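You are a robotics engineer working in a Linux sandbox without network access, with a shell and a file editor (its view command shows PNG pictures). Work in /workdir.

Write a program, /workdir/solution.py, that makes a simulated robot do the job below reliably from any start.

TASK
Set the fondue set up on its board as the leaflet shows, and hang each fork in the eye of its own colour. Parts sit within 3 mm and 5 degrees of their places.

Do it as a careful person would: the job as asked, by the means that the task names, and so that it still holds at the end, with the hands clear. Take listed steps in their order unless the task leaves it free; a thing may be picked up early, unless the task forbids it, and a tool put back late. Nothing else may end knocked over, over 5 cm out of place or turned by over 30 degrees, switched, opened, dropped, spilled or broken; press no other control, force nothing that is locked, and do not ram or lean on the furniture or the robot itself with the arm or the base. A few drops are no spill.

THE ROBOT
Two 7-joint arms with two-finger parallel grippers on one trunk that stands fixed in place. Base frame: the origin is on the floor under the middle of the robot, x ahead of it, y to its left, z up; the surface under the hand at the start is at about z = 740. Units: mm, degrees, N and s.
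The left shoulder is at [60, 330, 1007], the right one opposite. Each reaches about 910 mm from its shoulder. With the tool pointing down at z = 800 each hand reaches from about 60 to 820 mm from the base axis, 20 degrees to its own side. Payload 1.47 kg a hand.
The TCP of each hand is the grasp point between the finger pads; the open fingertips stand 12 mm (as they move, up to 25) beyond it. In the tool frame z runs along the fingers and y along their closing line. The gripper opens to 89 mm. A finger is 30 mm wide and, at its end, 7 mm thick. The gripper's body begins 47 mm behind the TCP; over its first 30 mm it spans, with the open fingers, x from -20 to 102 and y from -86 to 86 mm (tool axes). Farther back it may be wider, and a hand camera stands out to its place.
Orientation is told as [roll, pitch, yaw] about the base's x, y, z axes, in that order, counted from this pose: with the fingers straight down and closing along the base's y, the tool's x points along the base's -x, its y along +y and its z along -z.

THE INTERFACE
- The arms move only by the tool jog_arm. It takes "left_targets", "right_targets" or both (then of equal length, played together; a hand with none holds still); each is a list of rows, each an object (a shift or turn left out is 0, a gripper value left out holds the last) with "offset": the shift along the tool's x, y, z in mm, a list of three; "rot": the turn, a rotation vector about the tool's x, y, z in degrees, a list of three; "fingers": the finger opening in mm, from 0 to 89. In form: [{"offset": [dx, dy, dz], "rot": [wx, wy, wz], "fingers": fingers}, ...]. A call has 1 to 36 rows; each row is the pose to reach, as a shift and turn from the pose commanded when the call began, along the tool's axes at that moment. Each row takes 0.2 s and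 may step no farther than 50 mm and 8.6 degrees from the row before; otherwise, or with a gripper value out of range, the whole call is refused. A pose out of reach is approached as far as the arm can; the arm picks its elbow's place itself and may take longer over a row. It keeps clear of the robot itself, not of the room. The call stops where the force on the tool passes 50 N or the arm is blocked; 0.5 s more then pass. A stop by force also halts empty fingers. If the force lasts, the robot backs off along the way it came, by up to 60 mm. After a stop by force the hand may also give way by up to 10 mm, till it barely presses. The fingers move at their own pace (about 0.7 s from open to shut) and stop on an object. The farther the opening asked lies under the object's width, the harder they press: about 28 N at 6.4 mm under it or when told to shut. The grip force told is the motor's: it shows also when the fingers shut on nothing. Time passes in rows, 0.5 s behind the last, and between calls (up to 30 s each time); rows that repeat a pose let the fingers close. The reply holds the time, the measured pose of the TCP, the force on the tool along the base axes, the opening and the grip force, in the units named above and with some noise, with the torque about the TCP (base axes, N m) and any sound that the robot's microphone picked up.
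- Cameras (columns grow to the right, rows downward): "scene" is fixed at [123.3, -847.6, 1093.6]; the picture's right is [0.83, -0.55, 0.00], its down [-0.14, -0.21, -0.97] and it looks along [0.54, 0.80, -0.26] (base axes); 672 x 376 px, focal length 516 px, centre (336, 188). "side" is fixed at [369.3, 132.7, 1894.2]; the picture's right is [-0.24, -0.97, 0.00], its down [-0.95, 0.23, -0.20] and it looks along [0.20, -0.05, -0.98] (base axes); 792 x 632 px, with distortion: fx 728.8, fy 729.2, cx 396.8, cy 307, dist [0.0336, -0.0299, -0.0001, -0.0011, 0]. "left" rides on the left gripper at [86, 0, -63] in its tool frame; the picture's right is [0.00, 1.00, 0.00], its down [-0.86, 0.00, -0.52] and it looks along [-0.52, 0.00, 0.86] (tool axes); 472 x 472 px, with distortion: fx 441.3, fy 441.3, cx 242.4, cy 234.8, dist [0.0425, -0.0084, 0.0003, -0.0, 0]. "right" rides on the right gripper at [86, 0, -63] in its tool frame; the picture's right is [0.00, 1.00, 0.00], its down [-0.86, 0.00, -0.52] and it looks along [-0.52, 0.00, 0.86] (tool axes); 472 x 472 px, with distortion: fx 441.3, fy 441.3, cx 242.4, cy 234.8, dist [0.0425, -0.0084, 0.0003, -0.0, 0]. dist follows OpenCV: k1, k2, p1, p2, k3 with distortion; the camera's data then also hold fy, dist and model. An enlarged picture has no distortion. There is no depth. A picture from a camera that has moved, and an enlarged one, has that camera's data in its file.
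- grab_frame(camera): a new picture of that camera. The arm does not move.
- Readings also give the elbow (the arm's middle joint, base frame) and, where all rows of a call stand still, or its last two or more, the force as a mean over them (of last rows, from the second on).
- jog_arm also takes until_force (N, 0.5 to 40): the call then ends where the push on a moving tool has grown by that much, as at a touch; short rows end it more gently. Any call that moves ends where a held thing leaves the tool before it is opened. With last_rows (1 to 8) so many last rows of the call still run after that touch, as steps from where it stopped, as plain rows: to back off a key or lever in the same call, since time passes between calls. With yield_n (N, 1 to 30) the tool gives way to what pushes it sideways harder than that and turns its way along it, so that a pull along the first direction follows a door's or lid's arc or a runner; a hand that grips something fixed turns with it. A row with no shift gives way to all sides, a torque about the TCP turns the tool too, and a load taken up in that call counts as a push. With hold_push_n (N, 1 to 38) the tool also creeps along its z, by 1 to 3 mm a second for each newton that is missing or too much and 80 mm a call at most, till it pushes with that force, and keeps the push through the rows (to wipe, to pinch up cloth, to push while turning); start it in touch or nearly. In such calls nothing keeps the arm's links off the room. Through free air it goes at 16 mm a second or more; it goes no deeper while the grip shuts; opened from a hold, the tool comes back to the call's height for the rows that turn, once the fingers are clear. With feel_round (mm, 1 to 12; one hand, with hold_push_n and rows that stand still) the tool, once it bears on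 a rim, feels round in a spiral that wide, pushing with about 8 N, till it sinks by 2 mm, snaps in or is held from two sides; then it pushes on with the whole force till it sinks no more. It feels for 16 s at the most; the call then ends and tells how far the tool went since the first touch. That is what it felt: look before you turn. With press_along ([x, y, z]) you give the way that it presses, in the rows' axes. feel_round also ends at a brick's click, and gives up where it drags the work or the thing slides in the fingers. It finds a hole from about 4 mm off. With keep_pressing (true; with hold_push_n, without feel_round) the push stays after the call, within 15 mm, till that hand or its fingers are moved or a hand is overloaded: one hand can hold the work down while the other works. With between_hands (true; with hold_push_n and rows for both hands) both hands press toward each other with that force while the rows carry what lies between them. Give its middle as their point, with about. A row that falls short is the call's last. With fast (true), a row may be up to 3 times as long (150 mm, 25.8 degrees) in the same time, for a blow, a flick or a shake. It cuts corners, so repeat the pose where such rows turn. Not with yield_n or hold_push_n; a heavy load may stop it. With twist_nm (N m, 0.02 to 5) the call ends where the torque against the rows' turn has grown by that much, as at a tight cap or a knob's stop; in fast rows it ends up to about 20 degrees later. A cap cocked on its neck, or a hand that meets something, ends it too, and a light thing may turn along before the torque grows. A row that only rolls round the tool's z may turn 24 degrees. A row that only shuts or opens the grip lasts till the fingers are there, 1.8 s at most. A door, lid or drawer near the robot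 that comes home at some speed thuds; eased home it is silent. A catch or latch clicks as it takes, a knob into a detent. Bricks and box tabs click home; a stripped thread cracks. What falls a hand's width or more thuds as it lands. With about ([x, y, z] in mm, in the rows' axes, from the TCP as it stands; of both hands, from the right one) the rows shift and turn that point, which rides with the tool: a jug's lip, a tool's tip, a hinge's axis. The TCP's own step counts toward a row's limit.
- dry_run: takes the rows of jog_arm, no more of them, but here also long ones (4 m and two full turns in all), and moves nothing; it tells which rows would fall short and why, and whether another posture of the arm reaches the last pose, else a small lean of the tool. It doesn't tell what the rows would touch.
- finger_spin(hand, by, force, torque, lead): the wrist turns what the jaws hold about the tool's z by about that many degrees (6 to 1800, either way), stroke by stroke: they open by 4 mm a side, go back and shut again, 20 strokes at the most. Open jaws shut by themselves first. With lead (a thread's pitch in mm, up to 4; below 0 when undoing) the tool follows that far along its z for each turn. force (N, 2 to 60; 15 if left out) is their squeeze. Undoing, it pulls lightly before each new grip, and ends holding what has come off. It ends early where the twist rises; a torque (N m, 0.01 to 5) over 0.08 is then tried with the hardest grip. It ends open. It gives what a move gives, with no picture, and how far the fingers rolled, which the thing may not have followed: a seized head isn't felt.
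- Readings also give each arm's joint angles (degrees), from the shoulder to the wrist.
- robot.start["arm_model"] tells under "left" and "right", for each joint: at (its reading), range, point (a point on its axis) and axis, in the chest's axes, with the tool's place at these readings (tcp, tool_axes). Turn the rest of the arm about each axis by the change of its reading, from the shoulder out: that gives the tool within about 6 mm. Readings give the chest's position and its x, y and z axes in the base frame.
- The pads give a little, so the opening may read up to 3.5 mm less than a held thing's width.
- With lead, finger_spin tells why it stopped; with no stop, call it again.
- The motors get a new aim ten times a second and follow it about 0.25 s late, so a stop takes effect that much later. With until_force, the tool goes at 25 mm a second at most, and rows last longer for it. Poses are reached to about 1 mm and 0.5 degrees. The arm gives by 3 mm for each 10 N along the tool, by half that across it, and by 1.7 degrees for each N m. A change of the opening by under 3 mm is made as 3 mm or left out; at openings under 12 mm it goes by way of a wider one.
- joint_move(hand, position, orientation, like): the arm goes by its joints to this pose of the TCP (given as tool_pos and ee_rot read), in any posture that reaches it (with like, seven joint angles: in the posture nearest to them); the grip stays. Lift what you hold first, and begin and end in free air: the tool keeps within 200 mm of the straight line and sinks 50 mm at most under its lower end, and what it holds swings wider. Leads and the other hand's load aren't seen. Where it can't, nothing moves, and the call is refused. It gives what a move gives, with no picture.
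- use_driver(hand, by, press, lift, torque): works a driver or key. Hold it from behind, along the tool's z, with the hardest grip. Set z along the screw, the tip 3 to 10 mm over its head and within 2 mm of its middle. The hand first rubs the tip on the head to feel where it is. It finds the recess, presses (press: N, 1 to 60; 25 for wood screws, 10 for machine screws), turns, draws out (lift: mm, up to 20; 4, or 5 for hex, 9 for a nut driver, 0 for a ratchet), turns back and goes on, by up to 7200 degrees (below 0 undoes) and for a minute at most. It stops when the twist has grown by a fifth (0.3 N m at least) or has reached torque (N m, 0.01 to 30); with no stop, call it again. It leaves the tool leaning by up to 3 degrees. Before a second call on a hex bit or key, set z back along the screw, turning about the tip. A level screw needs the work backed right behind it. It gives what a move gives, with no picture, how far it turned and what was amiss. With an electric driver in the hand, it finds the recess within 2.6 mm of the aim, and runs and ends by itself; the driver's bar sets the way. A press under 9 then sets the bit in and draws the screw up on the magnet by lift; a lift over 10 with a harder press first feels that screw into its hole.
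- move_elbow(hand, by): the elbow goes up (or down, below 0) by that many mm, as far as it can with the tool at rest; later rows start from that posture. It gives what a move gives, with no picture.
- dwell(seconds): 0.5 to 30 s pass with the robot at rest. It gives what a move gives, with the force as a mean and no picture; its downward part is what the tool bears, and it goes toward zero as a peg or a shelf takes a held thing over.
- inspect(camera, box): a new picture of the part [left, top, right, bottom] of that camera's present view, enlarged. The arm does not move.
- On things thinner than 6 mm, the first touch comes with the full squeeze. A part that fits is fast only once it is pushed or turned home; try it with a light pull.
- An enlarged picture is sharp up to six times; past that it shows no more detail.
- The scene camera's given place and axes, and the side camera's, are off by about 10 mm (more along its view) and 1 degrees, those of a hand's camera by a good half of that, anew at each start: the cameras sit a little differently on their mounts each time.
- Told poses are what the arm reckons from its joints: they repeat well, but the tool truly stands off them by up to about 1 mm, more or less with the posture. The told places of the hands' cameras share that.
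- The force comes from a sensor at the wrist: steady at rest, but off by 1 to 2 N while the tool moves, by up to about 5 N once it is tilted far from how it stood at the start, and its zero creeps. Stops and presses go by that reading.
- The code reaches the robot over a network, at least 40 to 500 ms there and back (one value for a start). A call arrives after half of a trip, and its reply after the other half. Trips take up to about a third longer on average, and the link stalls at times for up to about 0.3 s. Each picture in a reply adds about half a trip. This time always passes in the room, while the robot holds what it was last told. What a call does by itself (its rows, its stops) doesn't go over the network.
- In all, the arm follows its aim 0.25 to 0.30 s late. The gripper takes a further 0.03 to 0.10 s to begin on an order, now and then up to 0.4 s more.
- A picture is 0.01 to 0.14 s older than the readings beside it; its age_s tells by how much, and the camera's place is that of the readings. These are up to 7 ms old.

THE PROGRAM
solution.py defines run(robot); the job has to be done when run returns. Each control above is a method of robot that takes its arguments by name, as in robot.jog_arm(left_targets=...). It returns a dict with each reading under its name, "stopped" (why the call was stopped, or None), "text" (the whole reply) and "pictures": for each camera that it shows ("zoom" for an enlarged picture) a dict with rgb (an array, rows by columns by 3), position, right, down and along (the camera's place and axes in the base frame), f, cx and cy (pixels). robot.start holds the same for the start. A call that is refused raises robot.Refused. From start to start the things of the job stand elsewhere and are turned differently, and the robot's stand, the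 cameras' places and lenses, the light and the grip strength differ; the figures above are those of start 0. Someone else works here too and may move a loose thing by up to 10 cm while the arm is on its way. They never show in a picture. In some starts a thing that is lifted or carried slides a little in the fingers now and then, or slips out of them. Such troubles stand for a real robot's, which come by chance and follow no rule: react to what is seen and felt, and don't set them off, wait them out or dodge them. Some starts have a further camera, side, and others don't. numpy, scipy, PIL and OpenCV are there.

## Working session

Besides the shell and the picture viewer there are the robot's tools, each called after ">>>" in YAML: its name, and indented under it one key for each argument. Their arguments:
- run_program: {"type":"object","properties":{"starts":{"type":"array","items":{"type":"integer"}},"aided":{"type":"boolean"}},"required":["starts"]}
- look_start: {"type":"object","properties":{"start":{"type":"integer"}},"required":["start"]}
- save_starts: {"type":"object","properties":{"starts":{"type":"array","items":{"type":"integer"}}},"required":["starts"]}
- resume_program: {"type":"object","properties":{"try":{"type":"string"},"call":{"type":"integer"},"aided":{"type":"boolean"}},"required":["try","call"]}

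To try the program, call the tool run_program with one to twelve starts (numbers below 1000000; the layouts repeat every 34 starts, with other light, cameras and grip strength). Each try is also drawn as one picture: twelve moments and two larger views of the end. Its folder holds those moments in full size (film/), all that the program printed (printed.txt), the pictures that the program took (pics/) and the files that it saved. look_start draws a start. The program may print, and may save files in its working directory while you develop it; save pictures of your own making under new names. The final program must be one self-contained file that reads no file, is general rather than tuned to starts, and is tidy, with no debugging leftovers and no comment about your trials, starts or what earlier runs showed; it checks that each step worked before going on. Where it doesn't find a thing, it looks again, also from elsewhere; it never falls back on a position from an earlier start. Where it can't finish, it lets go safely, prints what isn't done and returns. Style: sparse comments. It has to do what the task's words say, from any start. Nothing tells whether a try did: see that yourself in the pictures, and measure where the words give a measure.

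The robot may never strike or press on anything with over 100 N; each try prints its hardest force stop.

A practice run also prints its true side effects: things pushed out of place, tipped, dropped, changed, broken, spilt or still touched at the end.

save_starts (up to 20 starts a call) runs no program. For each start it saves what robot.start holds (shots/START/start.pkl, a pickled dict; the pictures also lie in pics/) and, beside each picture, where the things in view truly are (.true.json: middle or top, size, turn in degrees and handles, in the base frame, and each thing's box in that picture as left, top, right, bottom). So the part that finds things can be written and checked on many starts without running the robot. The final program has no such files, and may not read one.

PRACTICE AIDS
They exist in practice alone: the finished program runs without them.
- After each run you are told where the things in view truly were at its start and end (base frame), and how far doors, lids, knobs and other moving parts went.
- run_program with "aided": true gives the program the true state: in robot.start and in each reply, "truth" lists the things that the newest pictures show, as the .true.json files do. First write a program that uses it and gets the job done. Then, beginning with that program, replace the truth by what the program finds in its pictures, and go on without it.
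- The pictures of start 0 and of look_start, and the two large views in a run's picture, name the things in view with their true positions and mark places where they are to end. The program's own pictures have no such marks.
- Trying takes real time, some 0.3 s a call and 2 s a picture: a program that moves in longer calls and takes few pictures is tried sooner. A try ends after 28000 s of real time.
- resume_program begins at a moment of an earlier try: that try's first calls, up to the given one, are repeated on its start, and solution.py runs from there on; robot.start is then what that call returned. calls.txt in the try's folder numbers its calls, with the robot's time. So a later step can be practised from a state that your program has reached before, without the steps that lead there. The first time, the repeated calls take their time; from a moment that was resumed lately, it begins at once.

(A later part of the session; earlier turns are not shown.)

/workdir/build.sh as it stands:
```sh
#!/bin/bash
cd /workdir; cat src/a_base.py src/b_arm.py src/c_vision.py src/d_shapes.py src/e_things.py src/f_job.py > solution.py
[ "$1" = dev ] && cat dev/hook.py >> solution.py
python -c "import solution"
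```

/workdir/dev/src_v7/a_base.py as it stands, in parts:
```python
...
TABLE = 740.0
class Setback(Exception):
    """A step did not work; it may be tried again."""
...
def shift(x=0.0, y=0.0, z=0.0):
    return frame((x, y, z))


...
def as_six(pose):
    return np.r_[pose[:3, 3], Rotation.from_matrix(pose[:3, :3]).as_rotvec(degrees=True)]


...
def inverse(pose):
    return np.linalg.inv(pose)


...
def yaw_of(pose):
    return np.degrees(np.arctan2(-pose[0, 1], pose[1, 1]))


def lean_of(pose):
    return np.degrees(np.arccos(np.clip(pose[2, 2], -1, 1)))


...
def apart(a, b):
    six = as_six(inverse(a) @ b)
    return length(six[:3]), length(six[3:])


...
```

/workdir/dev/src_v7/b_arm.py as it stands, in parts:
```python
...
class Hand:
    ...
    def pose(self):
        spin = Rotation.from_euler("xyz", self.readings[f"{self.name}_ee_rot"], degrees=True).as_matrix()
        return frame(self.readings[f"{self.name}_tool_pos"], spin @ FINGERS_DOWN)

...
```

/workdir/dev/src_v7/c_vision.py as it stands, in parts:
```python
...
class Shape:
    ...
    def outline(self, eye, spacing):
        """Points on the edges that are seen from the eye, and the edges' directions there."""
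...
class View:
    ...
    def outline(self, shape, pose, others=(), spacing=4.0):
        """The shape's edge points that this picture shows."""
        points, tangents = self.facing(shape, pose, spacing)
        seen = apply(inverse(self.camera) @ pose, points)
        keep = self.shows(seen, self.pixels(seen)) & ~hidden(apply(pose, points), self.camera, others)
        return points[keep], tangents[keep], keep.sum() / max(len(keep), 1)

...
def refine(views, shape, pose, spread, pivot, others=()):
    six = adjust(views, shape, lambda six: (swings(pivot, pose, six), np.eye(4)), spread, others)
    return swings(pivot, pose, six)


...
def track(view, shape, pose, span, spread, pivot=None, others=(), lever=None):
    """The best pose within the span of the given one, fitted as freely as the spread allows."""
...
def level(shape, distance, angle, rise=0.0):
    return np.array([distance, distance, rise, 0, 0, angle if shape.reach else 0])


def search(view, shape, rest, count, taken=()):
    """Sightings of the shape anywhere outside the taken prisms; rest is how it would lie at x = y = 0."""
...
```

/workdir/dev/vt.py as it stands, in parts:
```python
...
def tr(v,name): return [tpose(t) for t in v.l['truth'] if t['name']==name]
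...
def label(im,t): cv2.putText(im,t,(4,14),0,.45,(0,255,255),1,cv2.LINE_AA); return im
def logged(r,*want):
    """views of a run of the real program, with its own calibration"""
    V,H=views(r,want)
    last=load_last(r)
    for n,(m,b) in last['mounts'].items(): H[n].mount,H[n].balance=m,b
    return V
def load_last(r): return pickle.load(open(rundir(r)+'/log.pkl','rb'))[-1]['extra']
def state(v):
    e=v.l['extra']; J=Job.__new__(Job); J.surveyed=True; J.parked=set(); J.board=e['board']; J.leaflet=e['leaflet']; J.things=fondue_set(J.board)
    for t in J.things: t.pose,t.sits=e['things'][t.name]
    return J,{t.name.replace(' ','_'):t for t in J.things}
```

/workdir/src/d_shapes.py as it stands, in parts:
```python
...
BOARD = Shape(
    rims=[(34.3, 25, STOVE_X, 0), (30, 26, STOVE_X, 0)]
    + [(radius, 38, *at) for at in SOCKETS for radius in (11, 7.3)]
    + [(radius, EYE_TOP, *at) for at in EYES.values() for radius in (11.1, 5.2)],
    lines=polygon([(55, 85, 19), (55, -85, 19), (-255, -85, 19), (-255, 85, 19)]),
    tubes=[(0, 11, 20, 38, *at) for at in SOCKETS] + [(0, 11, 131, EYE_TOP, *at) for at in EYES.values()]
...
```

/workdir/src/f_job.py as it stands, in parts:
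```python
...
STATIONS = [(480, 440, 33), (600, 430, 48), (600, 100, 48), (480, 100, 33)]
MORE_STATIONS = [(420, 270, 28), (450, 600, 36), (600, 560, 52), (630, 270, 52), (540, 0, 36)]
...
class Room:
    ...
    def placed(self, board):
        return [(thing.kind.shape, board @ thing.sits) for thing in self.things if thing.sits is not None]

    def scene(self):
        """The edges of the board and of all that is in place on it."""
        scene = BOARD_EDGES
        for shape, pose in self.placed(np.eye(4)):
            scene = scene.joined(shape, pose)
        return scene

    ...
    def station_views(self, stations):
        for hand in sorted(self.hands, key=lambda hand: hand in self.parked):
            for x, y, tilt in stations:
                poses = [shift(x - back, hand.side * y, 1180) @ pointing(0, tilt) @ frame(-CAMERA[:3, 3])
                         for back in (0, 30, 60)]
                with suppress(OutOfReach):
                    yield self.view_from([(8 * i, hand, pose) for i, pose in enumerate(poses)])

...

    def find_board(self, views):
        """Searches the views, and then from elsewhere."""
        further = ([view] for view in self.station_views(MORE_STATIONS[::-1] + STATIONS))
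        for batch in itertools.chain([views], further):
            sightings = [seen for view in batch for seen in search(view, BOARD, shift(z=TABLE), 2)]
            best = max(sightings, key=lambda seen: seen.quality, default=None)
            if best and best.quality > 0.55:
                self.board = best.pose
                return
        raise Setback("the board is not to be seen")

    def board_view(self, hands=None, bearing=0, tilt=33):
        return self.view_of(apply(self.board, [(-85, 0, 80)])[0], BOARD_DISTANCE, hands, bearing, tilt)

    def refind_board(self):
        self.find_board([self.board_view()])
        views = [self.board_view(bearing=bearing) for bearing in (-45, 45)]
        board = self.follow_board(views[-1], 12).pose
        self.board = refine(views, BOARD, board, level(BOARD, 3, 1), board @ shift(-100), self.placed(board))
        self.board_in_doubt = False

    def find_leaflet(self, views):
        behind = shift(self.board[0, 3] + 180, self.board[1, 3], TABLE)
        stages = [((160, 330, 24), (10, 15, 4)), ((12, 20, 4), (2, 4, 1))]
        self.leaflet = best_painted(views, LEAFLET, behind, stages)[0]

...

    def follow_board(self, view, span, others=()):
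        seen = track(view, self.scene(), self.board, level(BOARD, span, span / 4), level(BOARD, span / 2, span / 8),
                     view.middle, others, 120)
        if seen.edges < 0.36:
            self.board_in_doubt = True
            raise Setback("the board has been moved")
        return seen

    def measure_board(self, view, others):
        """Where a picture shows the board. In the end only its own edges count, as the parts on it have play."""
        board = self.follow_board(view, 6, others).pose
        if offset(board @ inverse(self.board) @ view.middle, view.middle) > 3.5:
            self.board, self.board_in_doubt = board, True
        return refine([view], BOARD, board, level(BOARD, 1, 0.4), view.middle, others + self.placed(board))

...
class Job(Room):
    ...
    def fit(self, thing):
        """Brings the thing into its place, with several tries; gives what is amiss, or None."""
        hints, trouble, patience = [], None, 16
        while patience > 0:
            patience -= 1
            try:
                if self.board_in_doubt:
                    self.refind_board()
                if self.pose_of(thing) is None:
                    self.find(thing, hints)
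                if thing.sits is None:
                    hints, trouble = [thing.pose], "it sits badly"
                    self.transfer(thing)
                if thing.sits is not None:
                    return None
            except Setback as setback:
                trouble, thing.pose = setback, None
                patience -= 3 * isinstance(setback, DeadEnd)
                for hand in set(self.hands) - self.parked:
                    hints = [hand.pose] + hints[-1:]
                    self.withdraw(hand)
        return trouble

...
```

View /workdir/dev/m.png

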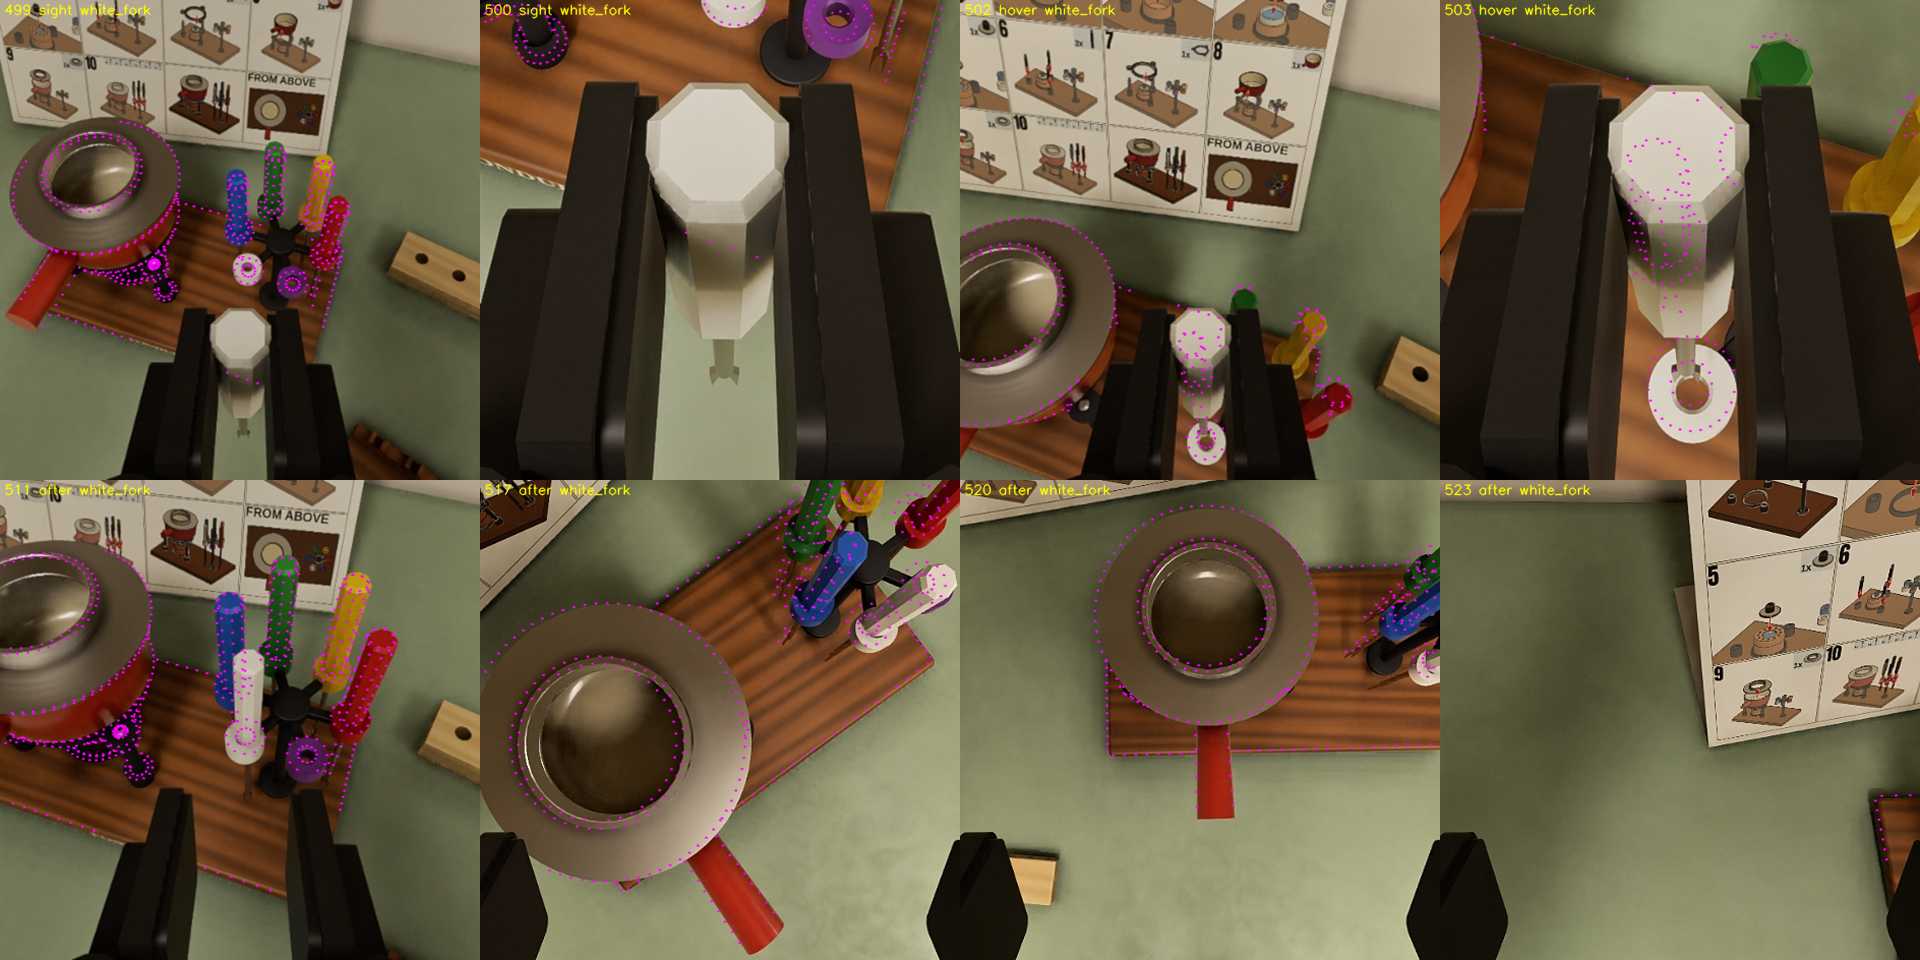

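```bash
cd /workdir/dev; head -5 ../runs/032_start113/out.txt | cut -c1-200; cat > b2.py <<'E'
from vt import *
import sys
V=[v for v in logged(sys.argv[1]) if v.l['call']<int(sys.argv[2])]
print({n:as_six(m) for n,(m,b) in load_last(sys.argv[1])['mounts'].items()})
T=[tr(v,'fondue board') for v in V if tr(v,'fondue board')][0][0]
for v in V:
    if v.tag.split()[0] not in ('board','sight','after','survey') or v.focus>500: continue
    e=v.l['extra']
    if e.get('things'): sc=state(v)[0].scene()
    else: sc=BOARD
    if v.outline(sc,T)[2]<.25: continue
    s=track(v,sc,T,level(BOARD,6,1.5),level(BOARD,3,.7),v.middle,(),120)
    f=refine([v],sc,s.pose,(3,3,3,.5,.5,.5),v.middle)
    d=(s.pose@inverse(T)@v.middle-v.middle)[:2,3]
    print(v.l['call'],v.hand.name,v.tag[:14].ljust(14),'e%.2f'%s.edges,d,'%.1f'%(yaw_of(s.pose)-yaw_of(T)),'tool',v.tool[:3,3].round(),'tilt %.0f'%(180-lean_of(v.tool)),'q',np.round(v.l['read'][v.hand.name+'_joint angles']).astype(int))
E
OMP_NUM_THREADS=1 python b2.py ../runs/032_start113 540
```

```text
[26 39s] board found [ 626.8 -159.5  740. ] -88.3 err[-2.9  0.4  0. ] 0.73/1.00 0.69/1.00
[41 69s] mount right [ 1.1  1.6  5.5  0.5 -0.2 -0.3] err[0.6 1.3 0. ] 0.79/1.00 0.82/1.00 0.73/1.00 0.76/1.00 0.85/0.99
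[59 102s] mount left [-2.8 -0.6  7.2 -0.3  0.   0.1] err[-0.2  0.   0. ] 0.91/1.00 0.84/1.00 0.78/1.00 0.75/1.00 0.84/1.00 0.87/1.00
[59 102s] brink [np.float64(332.0) leaflet [806.5  42.7] missing [] 
[59 102s] burner bowl left tilt 0 margin 28
{'left': array([-2.29, -0.58,  7.16, -0.32, -0.09,  0.06]), 'right': array([ 1.96,  1.56,  5.5 ,  0.54, -0.39, -0.29])}
10 left survey         e0.84 [-1.26  0.9 ] 0.2 tool [ 589.  100. 1074.] tilt 48 q [ 13  -6  13 124 -46  25  63]
13 left survey         e0.75 [-1.56  0.2 ] 0.1 tool [ 442.  100. 1080.] tilt 33 q [ 20 -27  16 134 -16  46  45]
23 right survey         e0.79 [-0.31  2.2 ] 0.6 tool [ 589. -100. 1074.] tilt 48 q [ 11  -6  15 124 -47  25  63]
26 right survey         e0.75 [-0.82  0.65] 0.9 tool [ 442. -100. 1081.] tilt 33 q [ 27 -26  10 134 -21  46  48]
29 right board          e0.78 [-0.33  1.  ] 0.7 tool [ 552. -107. 1029.] tilt 33 q [ 25  -8  -1 129  -1  26   1]
32 right board          e0.81 [-0.09  1.09] 0.8 tool [ 617. -153. 1029.] tilt 33 q [ 14  14  -8  95  37  68 -92]
35 right board          e0.74 [-0.45  0.99] 0.7 tool [ 478. -141.  976.] tilt 58 q [ 24 -15   0 166   0 -29   0]
38 right board          e0.75 [-0.71  0.91] 0.6 tool [ 560.  -28. 1030.] tilt 33 q [ 35  14   9  95 -37  68  92]
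41 right board          e0.84 [-0.61  0.63] 0.7 tool [ 633.  -71. 1044.] tilt 10 q [23 22  2 78 -1 70  0]
47 left board          e0.84 [-0.01  0.21] 0.1 tool [ 564.  -28. 1029.] tilt 33 q [ 22   6  14 113  -3  28   3]
50 left board          e0.77 [-0.38 -0.06] 0.2 tool [ 556. -106. 1029.] tilt 33 q [ 46  30   8  72 -38  73  87]
53 left board          e0.74 [-0.57 -0.2 ] 0.1 tool [478. -18. 976.] tilt 58 q [  38   -4    2  134 -110   18  122]
56 left board          e0.84 [-0.48  0.01] 0.2 tool [ 615.    4. 1029.] tilt 33 q [ 26  19  -5  90  35  57 -74]
59 left board          e0.87 [-0.64  0.03] 0.1 tool [ 597.  -52. 1040.] tilt 22 q [42 19 -8 88  4 51 -2]
70 left sight burner_b e0.23 [-1.47  0.5 ] 0.1 tool [627.   2. 836.] tilt 0 q [32 44 -2 75  1 61 -5]
77 left after burner_b e0.58 [-1.21  0.06] 0.1 tool [633.  -4. 918.] tilt 0 q [31 43 -1 64  1 74 -5]
89 left sight fuel_tin e0.40 [-1.06  0.01] 0.1 tool [626.   2. 870.] tilt 0 q [ 37  42 -10  72   8  66  56]
96 left after fuel_tin e0.72 [-0.66  0.04] 0.2 tool [632.   6. 922.] tilt 0 q [ 36  41 -10  67   7  73  57]
108 left sight burner_c e0.47 [-0.65 -0.19] 0.2 tool [626.   3. 854.] tilt 0 q [ 43  44 -19  74  14  64 124]
115 left after burner_c e0.45 [-1.09  0.36] 0.1 tool [623.  13. 935.] tilt 1 q [ 42  38 -20  70  13  73 124]
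129 right sight snuffer  e0.50 [-1.06  1.03] 0.6 tool [623.  -2. 876.] tilt 12 q [ 10  35  23  90  -8  47 -29]
136 right after snuffer  e0.68 [-0.78  1.  ] 0.7 tool [615. -16. 936.] tilt 12 q [  8  28  24  90  -6  54 -30]
149 right sight leg_1    e0.66 [-1.52  1.48] 0.6 tool [686.  -2. 886.] tilt 12 q [ 20  45   9  68   1  57 -36]
156 right after leg_1    e0.64 [-1.17  1.73] 0.8 tool [676. -16. 916.] tilt 12 q [ 19  40  10  72   1  59 -37]
169 right sight leg_2    e0.50 [-1.52  0.78] 0.7 tool [591.  50. 886.] tilt 13 q [ 20  34  17  89  -3  48 -31]
176 right after leg_2    e0.56 [-0.95  0.61] 0.6 tool [584.  34. 916.] tilt 12 q [ 19  29  17  91  -2  51 -32]
262 right sight leg_3    e0.54 [-0.13  0.6 ] 0.6 tool [ 469. -118.  921.] tilt 56 q [ 32  -2  -5 166   0 -40   0]
269 right after leg_3    e0.54 [-0.13  0.75] 0.5 tool [ 507. -100.  910.] tilt 56 q [ 25   7   2 157  -1 -40   0]
284 left sight stove_ri e0.17 [-0.48 -0.16] 0.1 tool [580.   2. 891.] tilt 0 q [ 26  32   8  85  -4  63 126]
291 left after stove_ri e0.54 [-0.67  0.27] 0.1 tool [ 625.   30. 1008.] tilt 1 q [ 24  35   6  62  -4  83 120]
303 left sight pot      e0.32 [-0.76 -0.26] 0.1 tool [604.  61. 983.] tilt 18 q [ 17  14  11 103  -8  46  50]
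336 left sight splash_g e0.30 [-0.24  0.39] -0.1 tool [625.   4. 966.] tilt 10 q [ 16  30  19  81 -10  61   3]
343 left after splash_g e0.26 [2.39 0.21] -0.8 tool [ 620.    6. 1077.] tilt 10 q [18 28 19 65 -9 78  2]
390 right sight green_fo e0.61 [-0.9   3.51] 0.7 tool [ 543. -216. 1104.] tilt 60 q [ 22 -26  -7 142  67  15 -78]
401 right after green_fo e0.61 [0.04 3.04] 0.7 tool [ 572. -196. 1008.] tilt 60 q [  27  -10  -11  136  110   14 -121]
413 right sight yellow_f e0.62 [-0.84  1.53] 0.6 tool [ 534. -248. 1104.] tilt 60 q [ 48 -38 -40 150   1   3 -28]
424 right after yellow_f e0.54 [0.05 0.62] 0.6 tool [ 570. -228. 1010.] tilt 60 q [ 79 -29 -70 152   2 -16 -34]
445 right sight blue_for e0.71 [0.11 1.45] 0.6 tool [ 485. -136. 1108.] tilt 52 q [ 32 -31  -4 143 -49  27  60]
456 right after blue_for e0.69 [0.78 1.2 ] 0.5 tool [ 533. -131. 1010.] tilt 52 q [ 24 -13  -3 140 -80  14  90]
474 right sight red_fork e0.65 [0.59 2.38] 0.7 tool [ 485. -192. 1106.] tilt 56 q [ 21 -36   0 149 -54  23  65]
485 right after red_fork e0.58 [1.92 1.86] 0.6 tool [ 530. -192. 1009.] tilt 56 q [  7 -18   7 144 -95  11 105]
499 right sight white_fo e0.60 [2.94 3.31] 0.8 tool [ 465. -189. 1105.] tilt 60 q [-56 -46  37 143 -93 -52  98]
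511 right after white_fo e0.52 [2.29 2.81] 0.6 tool [ 500. -176. 1011.] tilt 60 q [-62 -38  57 155 -60 -47  68]
517 left after white_fo e0.71 [-0.38 -0.19] 0.0 tool [ 566.  -28. 1029.] tilt 33 q [ 21   6  14 112  -3  28   2]
520 left after white_fo e0.74 [-0.34  0.19] 0.0 tool [ 508.   -0. 1078.] tilt 36 q [ 26  -4  17 114 -32  47  61]
```

```bash
cd /workdir/dev; sed -n 60,70p ../runs/032_start112/calls.txt | cut -c1-260; cat > b3.py <<'E'
from vt import *
V=[v for v in logged('../runs/032_start112') if 58<v.l['call']<92]
ims=[]
for v in V[:8]:
    P=tr(v,'burner bowl'); print(v.l['call'],v.tag,P and P[0][:3,3],v.tool[:3,3],yaw_of(v.tool))
    ims.append(label(np.ascontiguousarray(np.uint8(v.rgb[...,::-1]*255)),'%d %s'%(v.l['call'],v.tag)))
while len(ims)%4: ims.append(0*ims[0])
cv2.imwrite('m.png',np.vstack([np.hstack(ims[i:i+4]) for i in range(0,len(ims),4)]))
E
OMP_NUM_THREADS=1 python b3.py
```

```text
60 118.8 s joint_move
61 120.5 s jog_arm
62 121.7 s jog_arm
63 121.7 s grab_frame
64 123.5 s jog_arm
65 123.5 s grab_frame
66 124.8 s jog_arm
67 127.4 s jog_arm
68 130.7 s jog_arm
69 132.5 s joint_move
70 133.5 s jog_arm
59 board [466.  13. 740.] [ 616.1  -50.1 1040.1] 145.71082975038627
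63 look burner_bowl [466.  13. 740.] [476.3   7.3 910.1] 150.023432702514
65 look burner_bowl [466.  13. 740.] [466.   12.6 839.4] 150.02840497020637
72 find burner_bowl [511.  63. 740.] [405.3  59.8 959.6] 141.8586924320347
76 examine burner_bowl [511.  63. 740.] [480.2 183.7 849. ] 104.33728703965478
81 examine burner_bowl [511.  63. 740.] [390.2  32.1 848.3] -165.5184053051804
87 look burner_bowl [511.  63. 740.] [521.1  63.5 909.8] -179.8600528254285
89 look burner_bowl [511.  63. 740.] [510.1  62.7 840.2] -179.88527229791873
```

View /workdir/dev/m.png

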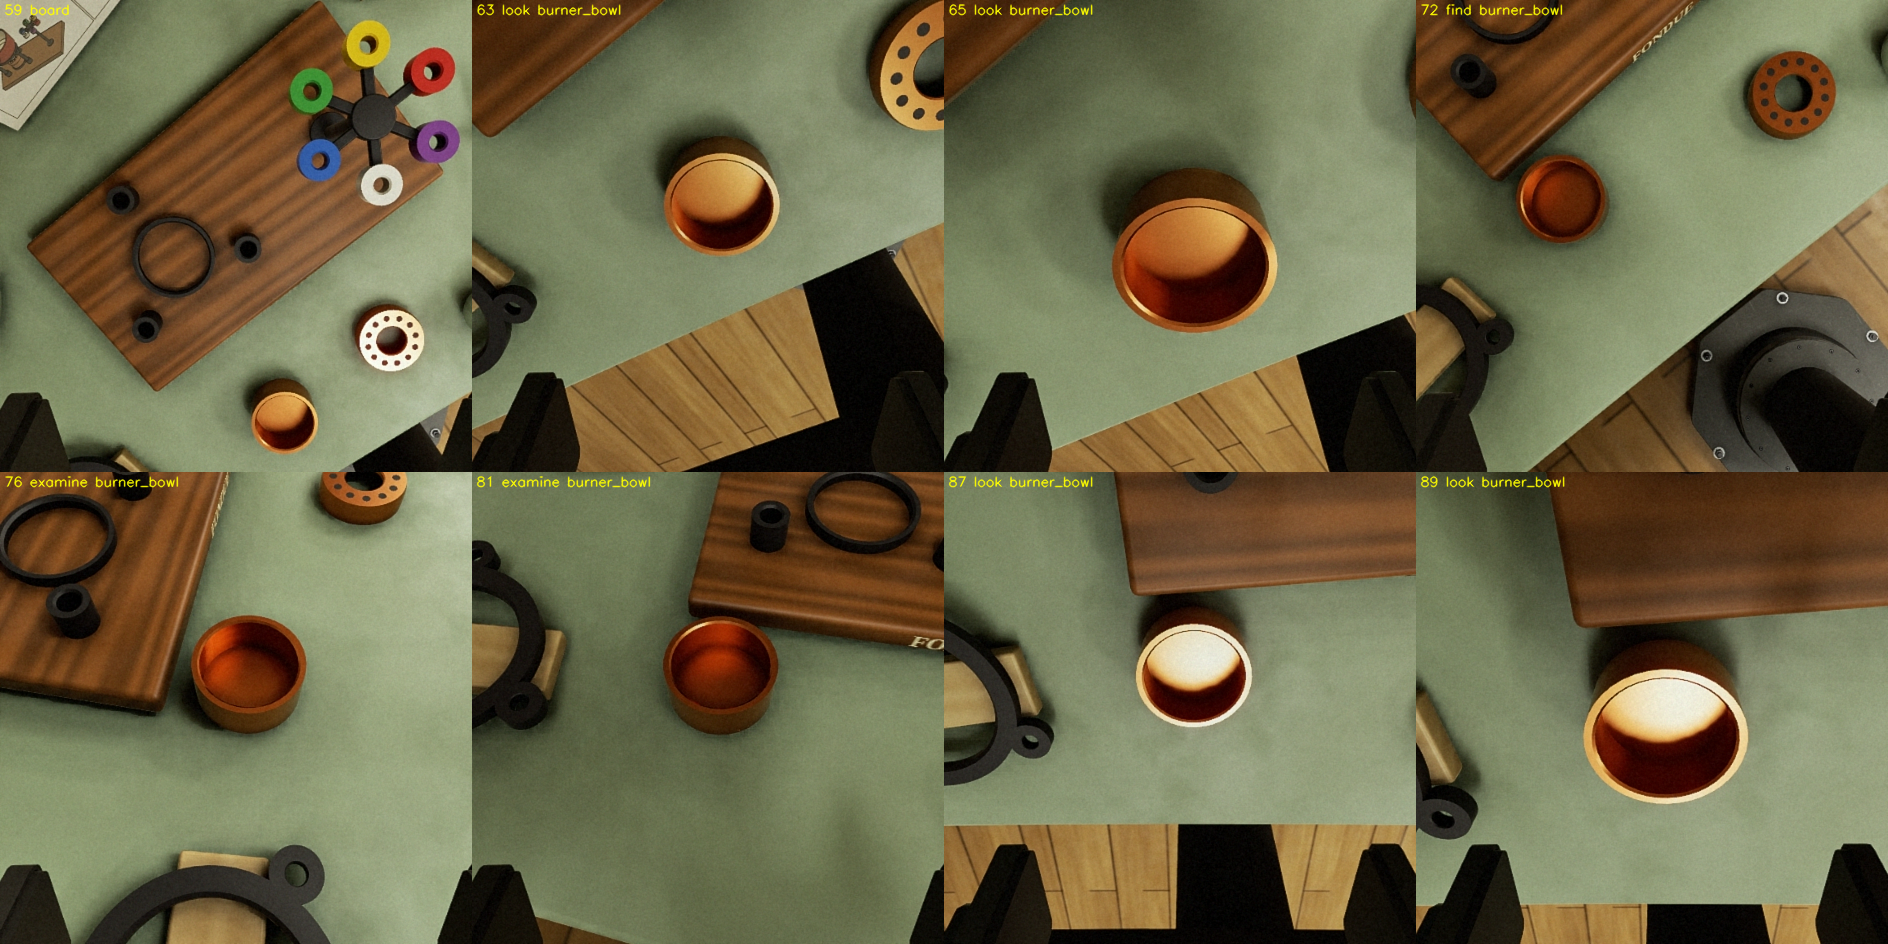

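```bash
cd /workdir; python - <<'E'
p='src/f_job.py'; s=open(p).read()
old=s[s.index("    def find_board(self, views):"):s.index("    def board_view(self")]
new='''    def find_board(self, views):
        """Searches the views, and then from elsewhere, for the board with all that is in place on it."""
        looks = replace(self.scene(), paint=BOARD.paint)
        further = ([view] for view in self.station_views(MORE_STATIONS[::-1] + STATIONS))
        for batch in itertools.chain([views], further):
            sightings = [seen for view in batch for seen in search(view, looks, shift(z=TABLE), 2)]
            best = max(sightings, key=lambda seen: seen.quality, default=None)
            if best and best.quality > 0.55 and best.edges > 0.4:
                self.board = best.pose
                return
        raise Setback("the board is not to be seen")

'''
s=s.replace(old,new)
old=s[s.index("    def refind_board(self):"):s.index("    def find_leaflet(self")]
new='''    def refind_board(self):
        view = self.board_view()
        seen = track(view, self.scene(), self.board, level(BOARD, 12, 3), level(BOARD, 6, 1.5), view.middle, lever=120)
        if seen.edges < 0.5:
            self.find_board([view])
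        views = [self.board_view(bearing=bearing) for bearing in (-45, 45)]
        board = self.follow_board(views[-1], 12).pose
        self.board = refine(views, BOARD, board, level(BOARD, 3, 1), board @ shift(-100), self.placed(board))
        self.board_in_doubt = False

'''
s=s.replace(old,new)
open(p,'w').write(s)
E
cd dev; cat > b4.py <<'E'
from vt import *
V=[v for v in logged('../runs/032_start113') if 512<v.l['call']<700]
T=[tr(v,'fondue board') for v in V if tr(v,'fondue board')][0][0]
J,TT=state(V[0]); TT['white_fork'].sits=TT['white_fork'].place
looks=replace(J.scene(),paint=BOARD.paint)
for v in V[:30]:
    t=time.time(); S=search(v,looks,shift(z=TABLE),2)
    s=track(v,J.scene(),J.board,level(BOARD,12,3),level(BOARD,6,1.5),v.middle,lever=120)
    w=track(v,J.scene(),shift(40,30)@J.board,level(BOARD,12,3),level(BOARD,6,1.5),v.middle,lever=120)
    print(v.l['call'],v.hand.name,'track %.2f sh %.2f wrong %.2f'%(s.edges,s.share,w.edges),['q%.2f e%.2f p%.2f sh%.2f d%.0f a%.0f'%(s.quality,s.edges,s.paint,s.share,*apart(s.pose,T)) for s in S],'%.1fs'%(time.time()-t))
E
OMP_NUM_THREADS=1 python b4.py
```

```text
517 left track 0.72 sh 0.78 wrong 0.14 ['q0.71 e0.72 p0.71 sh0.78 d0 a0'] 1.3s
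520 left track 0.73 sh 0.55 wrong 0.11 [] 0.9s
523 left track 0.89 sh 0.02 wrong 0.32 [] 0.7s
526 left track 0.00 sh 0.00 wrong 0.00 [] 0.6s
529 left track 0.00 sh 0.00 wrong 0.00 [] 0.7s
532 left track 0.89 sh 0.01 wrong 0.53 [] 1.1s
535 left track 0.00 sh 0.00 wrong 0.00 [] 0.6s
538 left track 0.00 sh 0.00 wrong 0.00 [] 0.7s
541 left track 0.75 sh 0.30 wrong 0.07 [] 1.1s
544 left track 0.65 sh 0.30 wrong 0.04 [] 1.1s
550 right track 0.68 sh 0.59 wrong 0.11 ['q0.71 e0.68 p0.76 sh0.59 d1 a1'] 1.2s
553 right track 0.67 sh 0.19 wrong 0.14 ['q0.43 e0.67 p0.80 sh0.19 d0 a0', 'q0.25 e0.29 p0.60 sh0.16 d17 a28'] 1.3s
556 right track 0.00 sh 0.00 wrong 0.00 [] 0.4s
559 right track 0.00 sh 0.00 wrong 0.00 [] 0.5s
562 right track 0.79 sh 0.03 wrong 0.61 [] 1.1s
565 right track 0.87 sh 0.03 wrong 0.00 [] 0.7s
568 right track 0.86 sh 0.02 wrong 0.00 [] 0.5s
571 right track 0.66 sh 0.87 wrong 0.12 ['q0.71 e0.66 p0.77 sh0.87 d1 a0'] 1.3s
574 right track 0.60 sh 0.61 wrong 0.15 ['q0.70 e0.60 p0.79 sh0.61 d3 a0'] 1.3s
580 left track 0.71 sh 0.79 wrong 0.14 ['q0.70 e0.71 p0.69 sh0.79 d0 a0', 'q0.18 e-0.01 p0.38 sh0.55 d172 a60'] 1.4s
583 left track 0.72 sh 0.55 wrong 0.12 [] 0.8s
586 left track 0.87 sh 0.02 wrong 0.34 [] 0.6s
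589 left track 0.00 sh 0.00 wrong 0.00 [] 0.5s
592 left track 0.00 sh 0.00 wrong 0.00 [] 0.8s
595 left track 0.90 sh 0.01 wrong 0.63 [] 1.1s
598 left track 0.00 sh 0.00 wrong 0.00 [] 0.5s
601 left track 0.00 sh 0.00 wrong 0.00 [] 0.6s
604 left track 0.75 sh 0.29 wrong 0.07 [] 1.1s
607 left track 0.63 sh 0.30 wrong 0.05 [] 1.1s
612 right track 0.69 sh 0.59 wrong 0.11 ['q0.70 e0.64 p0.77 sh0.59 d2 a1'] 1.1s
```

```bash
cd /workdir/dev; cat > b5.py <<'E'
from vt import *
import glob
for r in sorted(glob.glob('../runs/03[012]_*')):
    if '113' in r: continue
    V=[v for v in logged(r,'examine','witness','find')]
    seenn=set()
    for v in V:
        P=tr(v,'fondue board')
        if not P or v.focus>500: continue
        J,TT=state(v); n=sum(t.sits is not None for t in J.things)
        if n in seenn: continue
        sc=J.scene()
        if v.outline(sc,P[0])[2]<.7: continue
        seenn.add(n)
        S=search(v,replace(sc,paint=BOARD.paint),shift(z=TABLE),2)
        s=track(v,sc,J.board,level(BOARD,12,3),level(BOARD,6,1.5),v.middle,lever=120)
        print(r[-8:],n,v.tag[:12].ljust(12),'track %.2f'%s.edges,['q%.2f e%.2f p%.2f d%.0f a%.0f'%(s.quality,s.edges,s.paint,*apart(s.pose,P[0])) for s in S])
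E
OMP_NUM_THREADS=1 python b5.py; cd ..; grep -c "board found" runs/03*/out.txt runs/02[789]*/out.txt | grep -v ":1$"
```

```text
start100 8 witness pot  track 0.21 ['q0.60 e0.21 p1.00 d1 a1', 'q0.16 e0.05 p0.48 d227 a102']
start101 8 witness pot  track 0.24 ['q0.62 e0.24 p1.00 d1 a1']
start102 8 witness pot  track 0.25 ['q0.62 e0.25 p1.00 d1 a0']
start103 6 find leg_3   track 0.75 ['q0.88 e0.75 p1.00 d0 a0']
start103 8 witness pot  track 0.20 ['q0.61 e0.22 p1.00 d5 a1']
start103 14 examine whit track 0.65 ['q0.74 e0.65 p0.83 d2 a1', 'q0.40 e0.22 p0.57 d14 a4']
start103 15 examine purp track 0.60 ['q0.72 e0.60 p0.83 d2 a1', 'q0.45 e0.21 p0.68 d12 a4']
start104 6 examine leg_ track 0.52 []
start104 8 witness pot  track 0.27 ['q0.63 e0.27 p1.00 d1 a1', 'q0.11 e0.01 p0.32 d135 a113']
start105 8 witness pot  track 0.23 ['q0.61 e0.22 p0.99 d0 a1']
start106 7 examine stov track 0.76 ['q0.88 e0.76 p1.00 d2 a0']
start106 8 witness pot  track 0.24 ['q0.62 e0.24 p1.00 d1 a0']
start107 8 witness pot  track 0.21 ['q0.61 e0.21 p1.00 d1 a1']
start108 6 examine leg_ track 0.56 []
start108 8 witness pot  track 0.30 ['q0.65 e0.29 p1.00 d3 a1']
start109 8 witness pot  track 0.23 ['q0.62 e0.25 p1.00 d0 a1']
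start110 8 witness pot  track 0.23 ['q0.61 e0.23 p1.00 d1 a0']
start110 12 examine blue track 0.62 ['q0.74 e0.62 p0.86 d1 a0']
start111 8 witness pot  track 0.21 ['q0.61 e0.21 p1.00 d2 a0']
start112 8 witness pot  track 0.25 ['q0.62 e0.25 p1.00 d0 a0']
start114 8 witness pot  track 0.25 ['q0.63 e0.25 p1.00 d1 a0']
start115 8 witness pot  track 0.25 ['q0.62 e0.25 p1.00 d0 a0']
start116 8 witness pot  track 0.23 ['q0.62 e0.23 p1.00 d1 a0']
start117 6 examine leg_ track 0.52 []
start117 8 witness pot  track 0.25 ['q0.62 e0.24 p1.00 d1 a1', 'q0.15 e0.15 p0.36 d68 a93']
runs/030_start103/out.txt:2
runs/030_start104/out.txt:2
```

```bash
cd /workdir; python - <<'E'
p='src/f_job.py'; s=open(p).read()
s=s.replace("if best and best.quality > 0.55 and best.edges > 0.4:","if best and best.quality > 0.55:")
old=s[s.index("    def refind_board(self):"):s.index("    def find_leaflet(self")]
new='''    def refind_board(self, thing):
        """The thing may be lying in its place, so what it would hide there does not count."""
        view, others = self.board_view(), [(thing.kind.shape, self.board @ thing.place)]
        if self.track_board(view, 12, others).edges < 0.5:
            self.find_board([view])
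        views = [self.board_view(bearing=bearing) for bearing in (-45, 45)]
        others = [(thing.kind.shape, self.board @ thing.place)]
        board = self.follow_board(views[-1], 12, others)
        self.board = refine(views, BOARD, board, level(BOARD, 3, 1), board @ shift(-100), others + self.placed(board))
        self.board_in_doubt = False

'''
s=s.replace(old,new)
old=s[s.index("    def follow_board(self"):s.index("    def measure_board(self")]
new='''    def track_board(self, view, span, others):
        spread = level(BOARD, span / 2, span / 8)
        return track(view, self.scene(), self.board, level(BOARD, span, span / 4), spread, view.middle, others, 120)

    def follow_board(self, view, span, others):
        seen = self.track_board(view, span, others)
        if seen.edges < 0.36:
            self.board_in_doubt = True
            raise Setback("the board has been moved")
        return seen.pose

'''
s=s.replace(old,new)
s=s.replace("board = self.follow_board(view, 6, others).pose","board = self.follow_board(view, 6, others)")
s=s.replace("self.refind_board()","self.refind_board(thing)")
open(p,'w').write(s)
E
grep -n "follow_board\|refind_board" src/*.py; grep -n -B4 -A6 "fell short" runs/032_start112/out.txt | cut -c1-200; sed -n 326,336p runs/032_start112/calls.txt; grep -h "fell short" runs/02[789]*/out.txt runs/03*/out.txt | cut -c1-150; ls runs/032_start112
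```

```text
src/f_job.py:151:    def refind_board(self, thing):
src/f_job.py:158:        board = self.follow_board(views[-1], 12, others)
src/f_job.py:190:    def follow_board(self, view, span, others):
src/f_job.py:199:        board = self.follow_board(view, 6, others)
src/f_job.py:727:                    self.refind_board(thing)
93-[313 511s]   lower -0.5 [-0.7, 0.2, 0.1]
94-[316 514s]   verify splash guard True 0.83/1.00 0.77/0.89 0.77/0.89 [ 0.3  0.5 -0. ] err[-0.1 -0.5  1. ]
95-[316 514s] green fork right tilt 34 margin 14
96-[333 531s]   confirm 0.80/1.00 err[0.8 0.6 0. ]
97:[334 532s]   SETBACK look green_fork in pick: the right hand fell short by 65 mm and 1 degr 
98-[347 554s]   examine green fork 6 [ 437. -423.  767.] e0.83 p1.00 lean 90 err[ 0.6  0.1 -0. ] 
99-[347 554s]   found green fork loose rel [ 270.  -263.3 -159. ] lean 90.0 yaw 70.8 err[ 0.6  0.1 -0. ] 
100-[347 554s] green fork right tilt 38 margin 11
101-[352 565s]   confirm 0.77/1.00 err[ 0.9  0.7 -0. ]
102-[354 567s]   confirm 0.73/1.00 err[ 0.5  0.5 -0. ]
103-[357 573s]   picked gap 12.7 force 28.0
326 546.9 s jog_arm
327 547.0 s grab_frame
328 549.4 s joint_move
329 550.9 s joint_move
330 552.4 s joint_move
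331 553.7 s jog_arm
332 553.8 s grab_frame
333 559.5 s joint_move
334 562.7 s joint_move
335 564.0 s jog_arm
336 565.2 s jog_arm
[356 660s]   SETBACK look green_fork in pick: the right hand fell short by 34 mm and 0 degr 
[334 568s]   SETBACK examine leg_3 in examine: the right hand fell short by 12 mm and 1 degr 
[261 421s]   SETBACK examine stove_ring in examine: the left hand fell short by 3 mm and 8 degree 0.33/0.84 0.16/0.76 0.42/0.85 0.11/0.78 0.06/0.75 0.
[573 929s]   SETBACK look white_fork in pick: the right hand fell short by 37 mm and 1 degr 
[334 532s]   SETBACK look green_fork in pick: the right hand fell short by 65 mm and 1 degr 
calls.txt
film
film.png
log.pkl
out.txt
pics
printed.txt
solution.py
```

```bash
cd /workdir; ./build.sh dev
```

```text
(no output)
```

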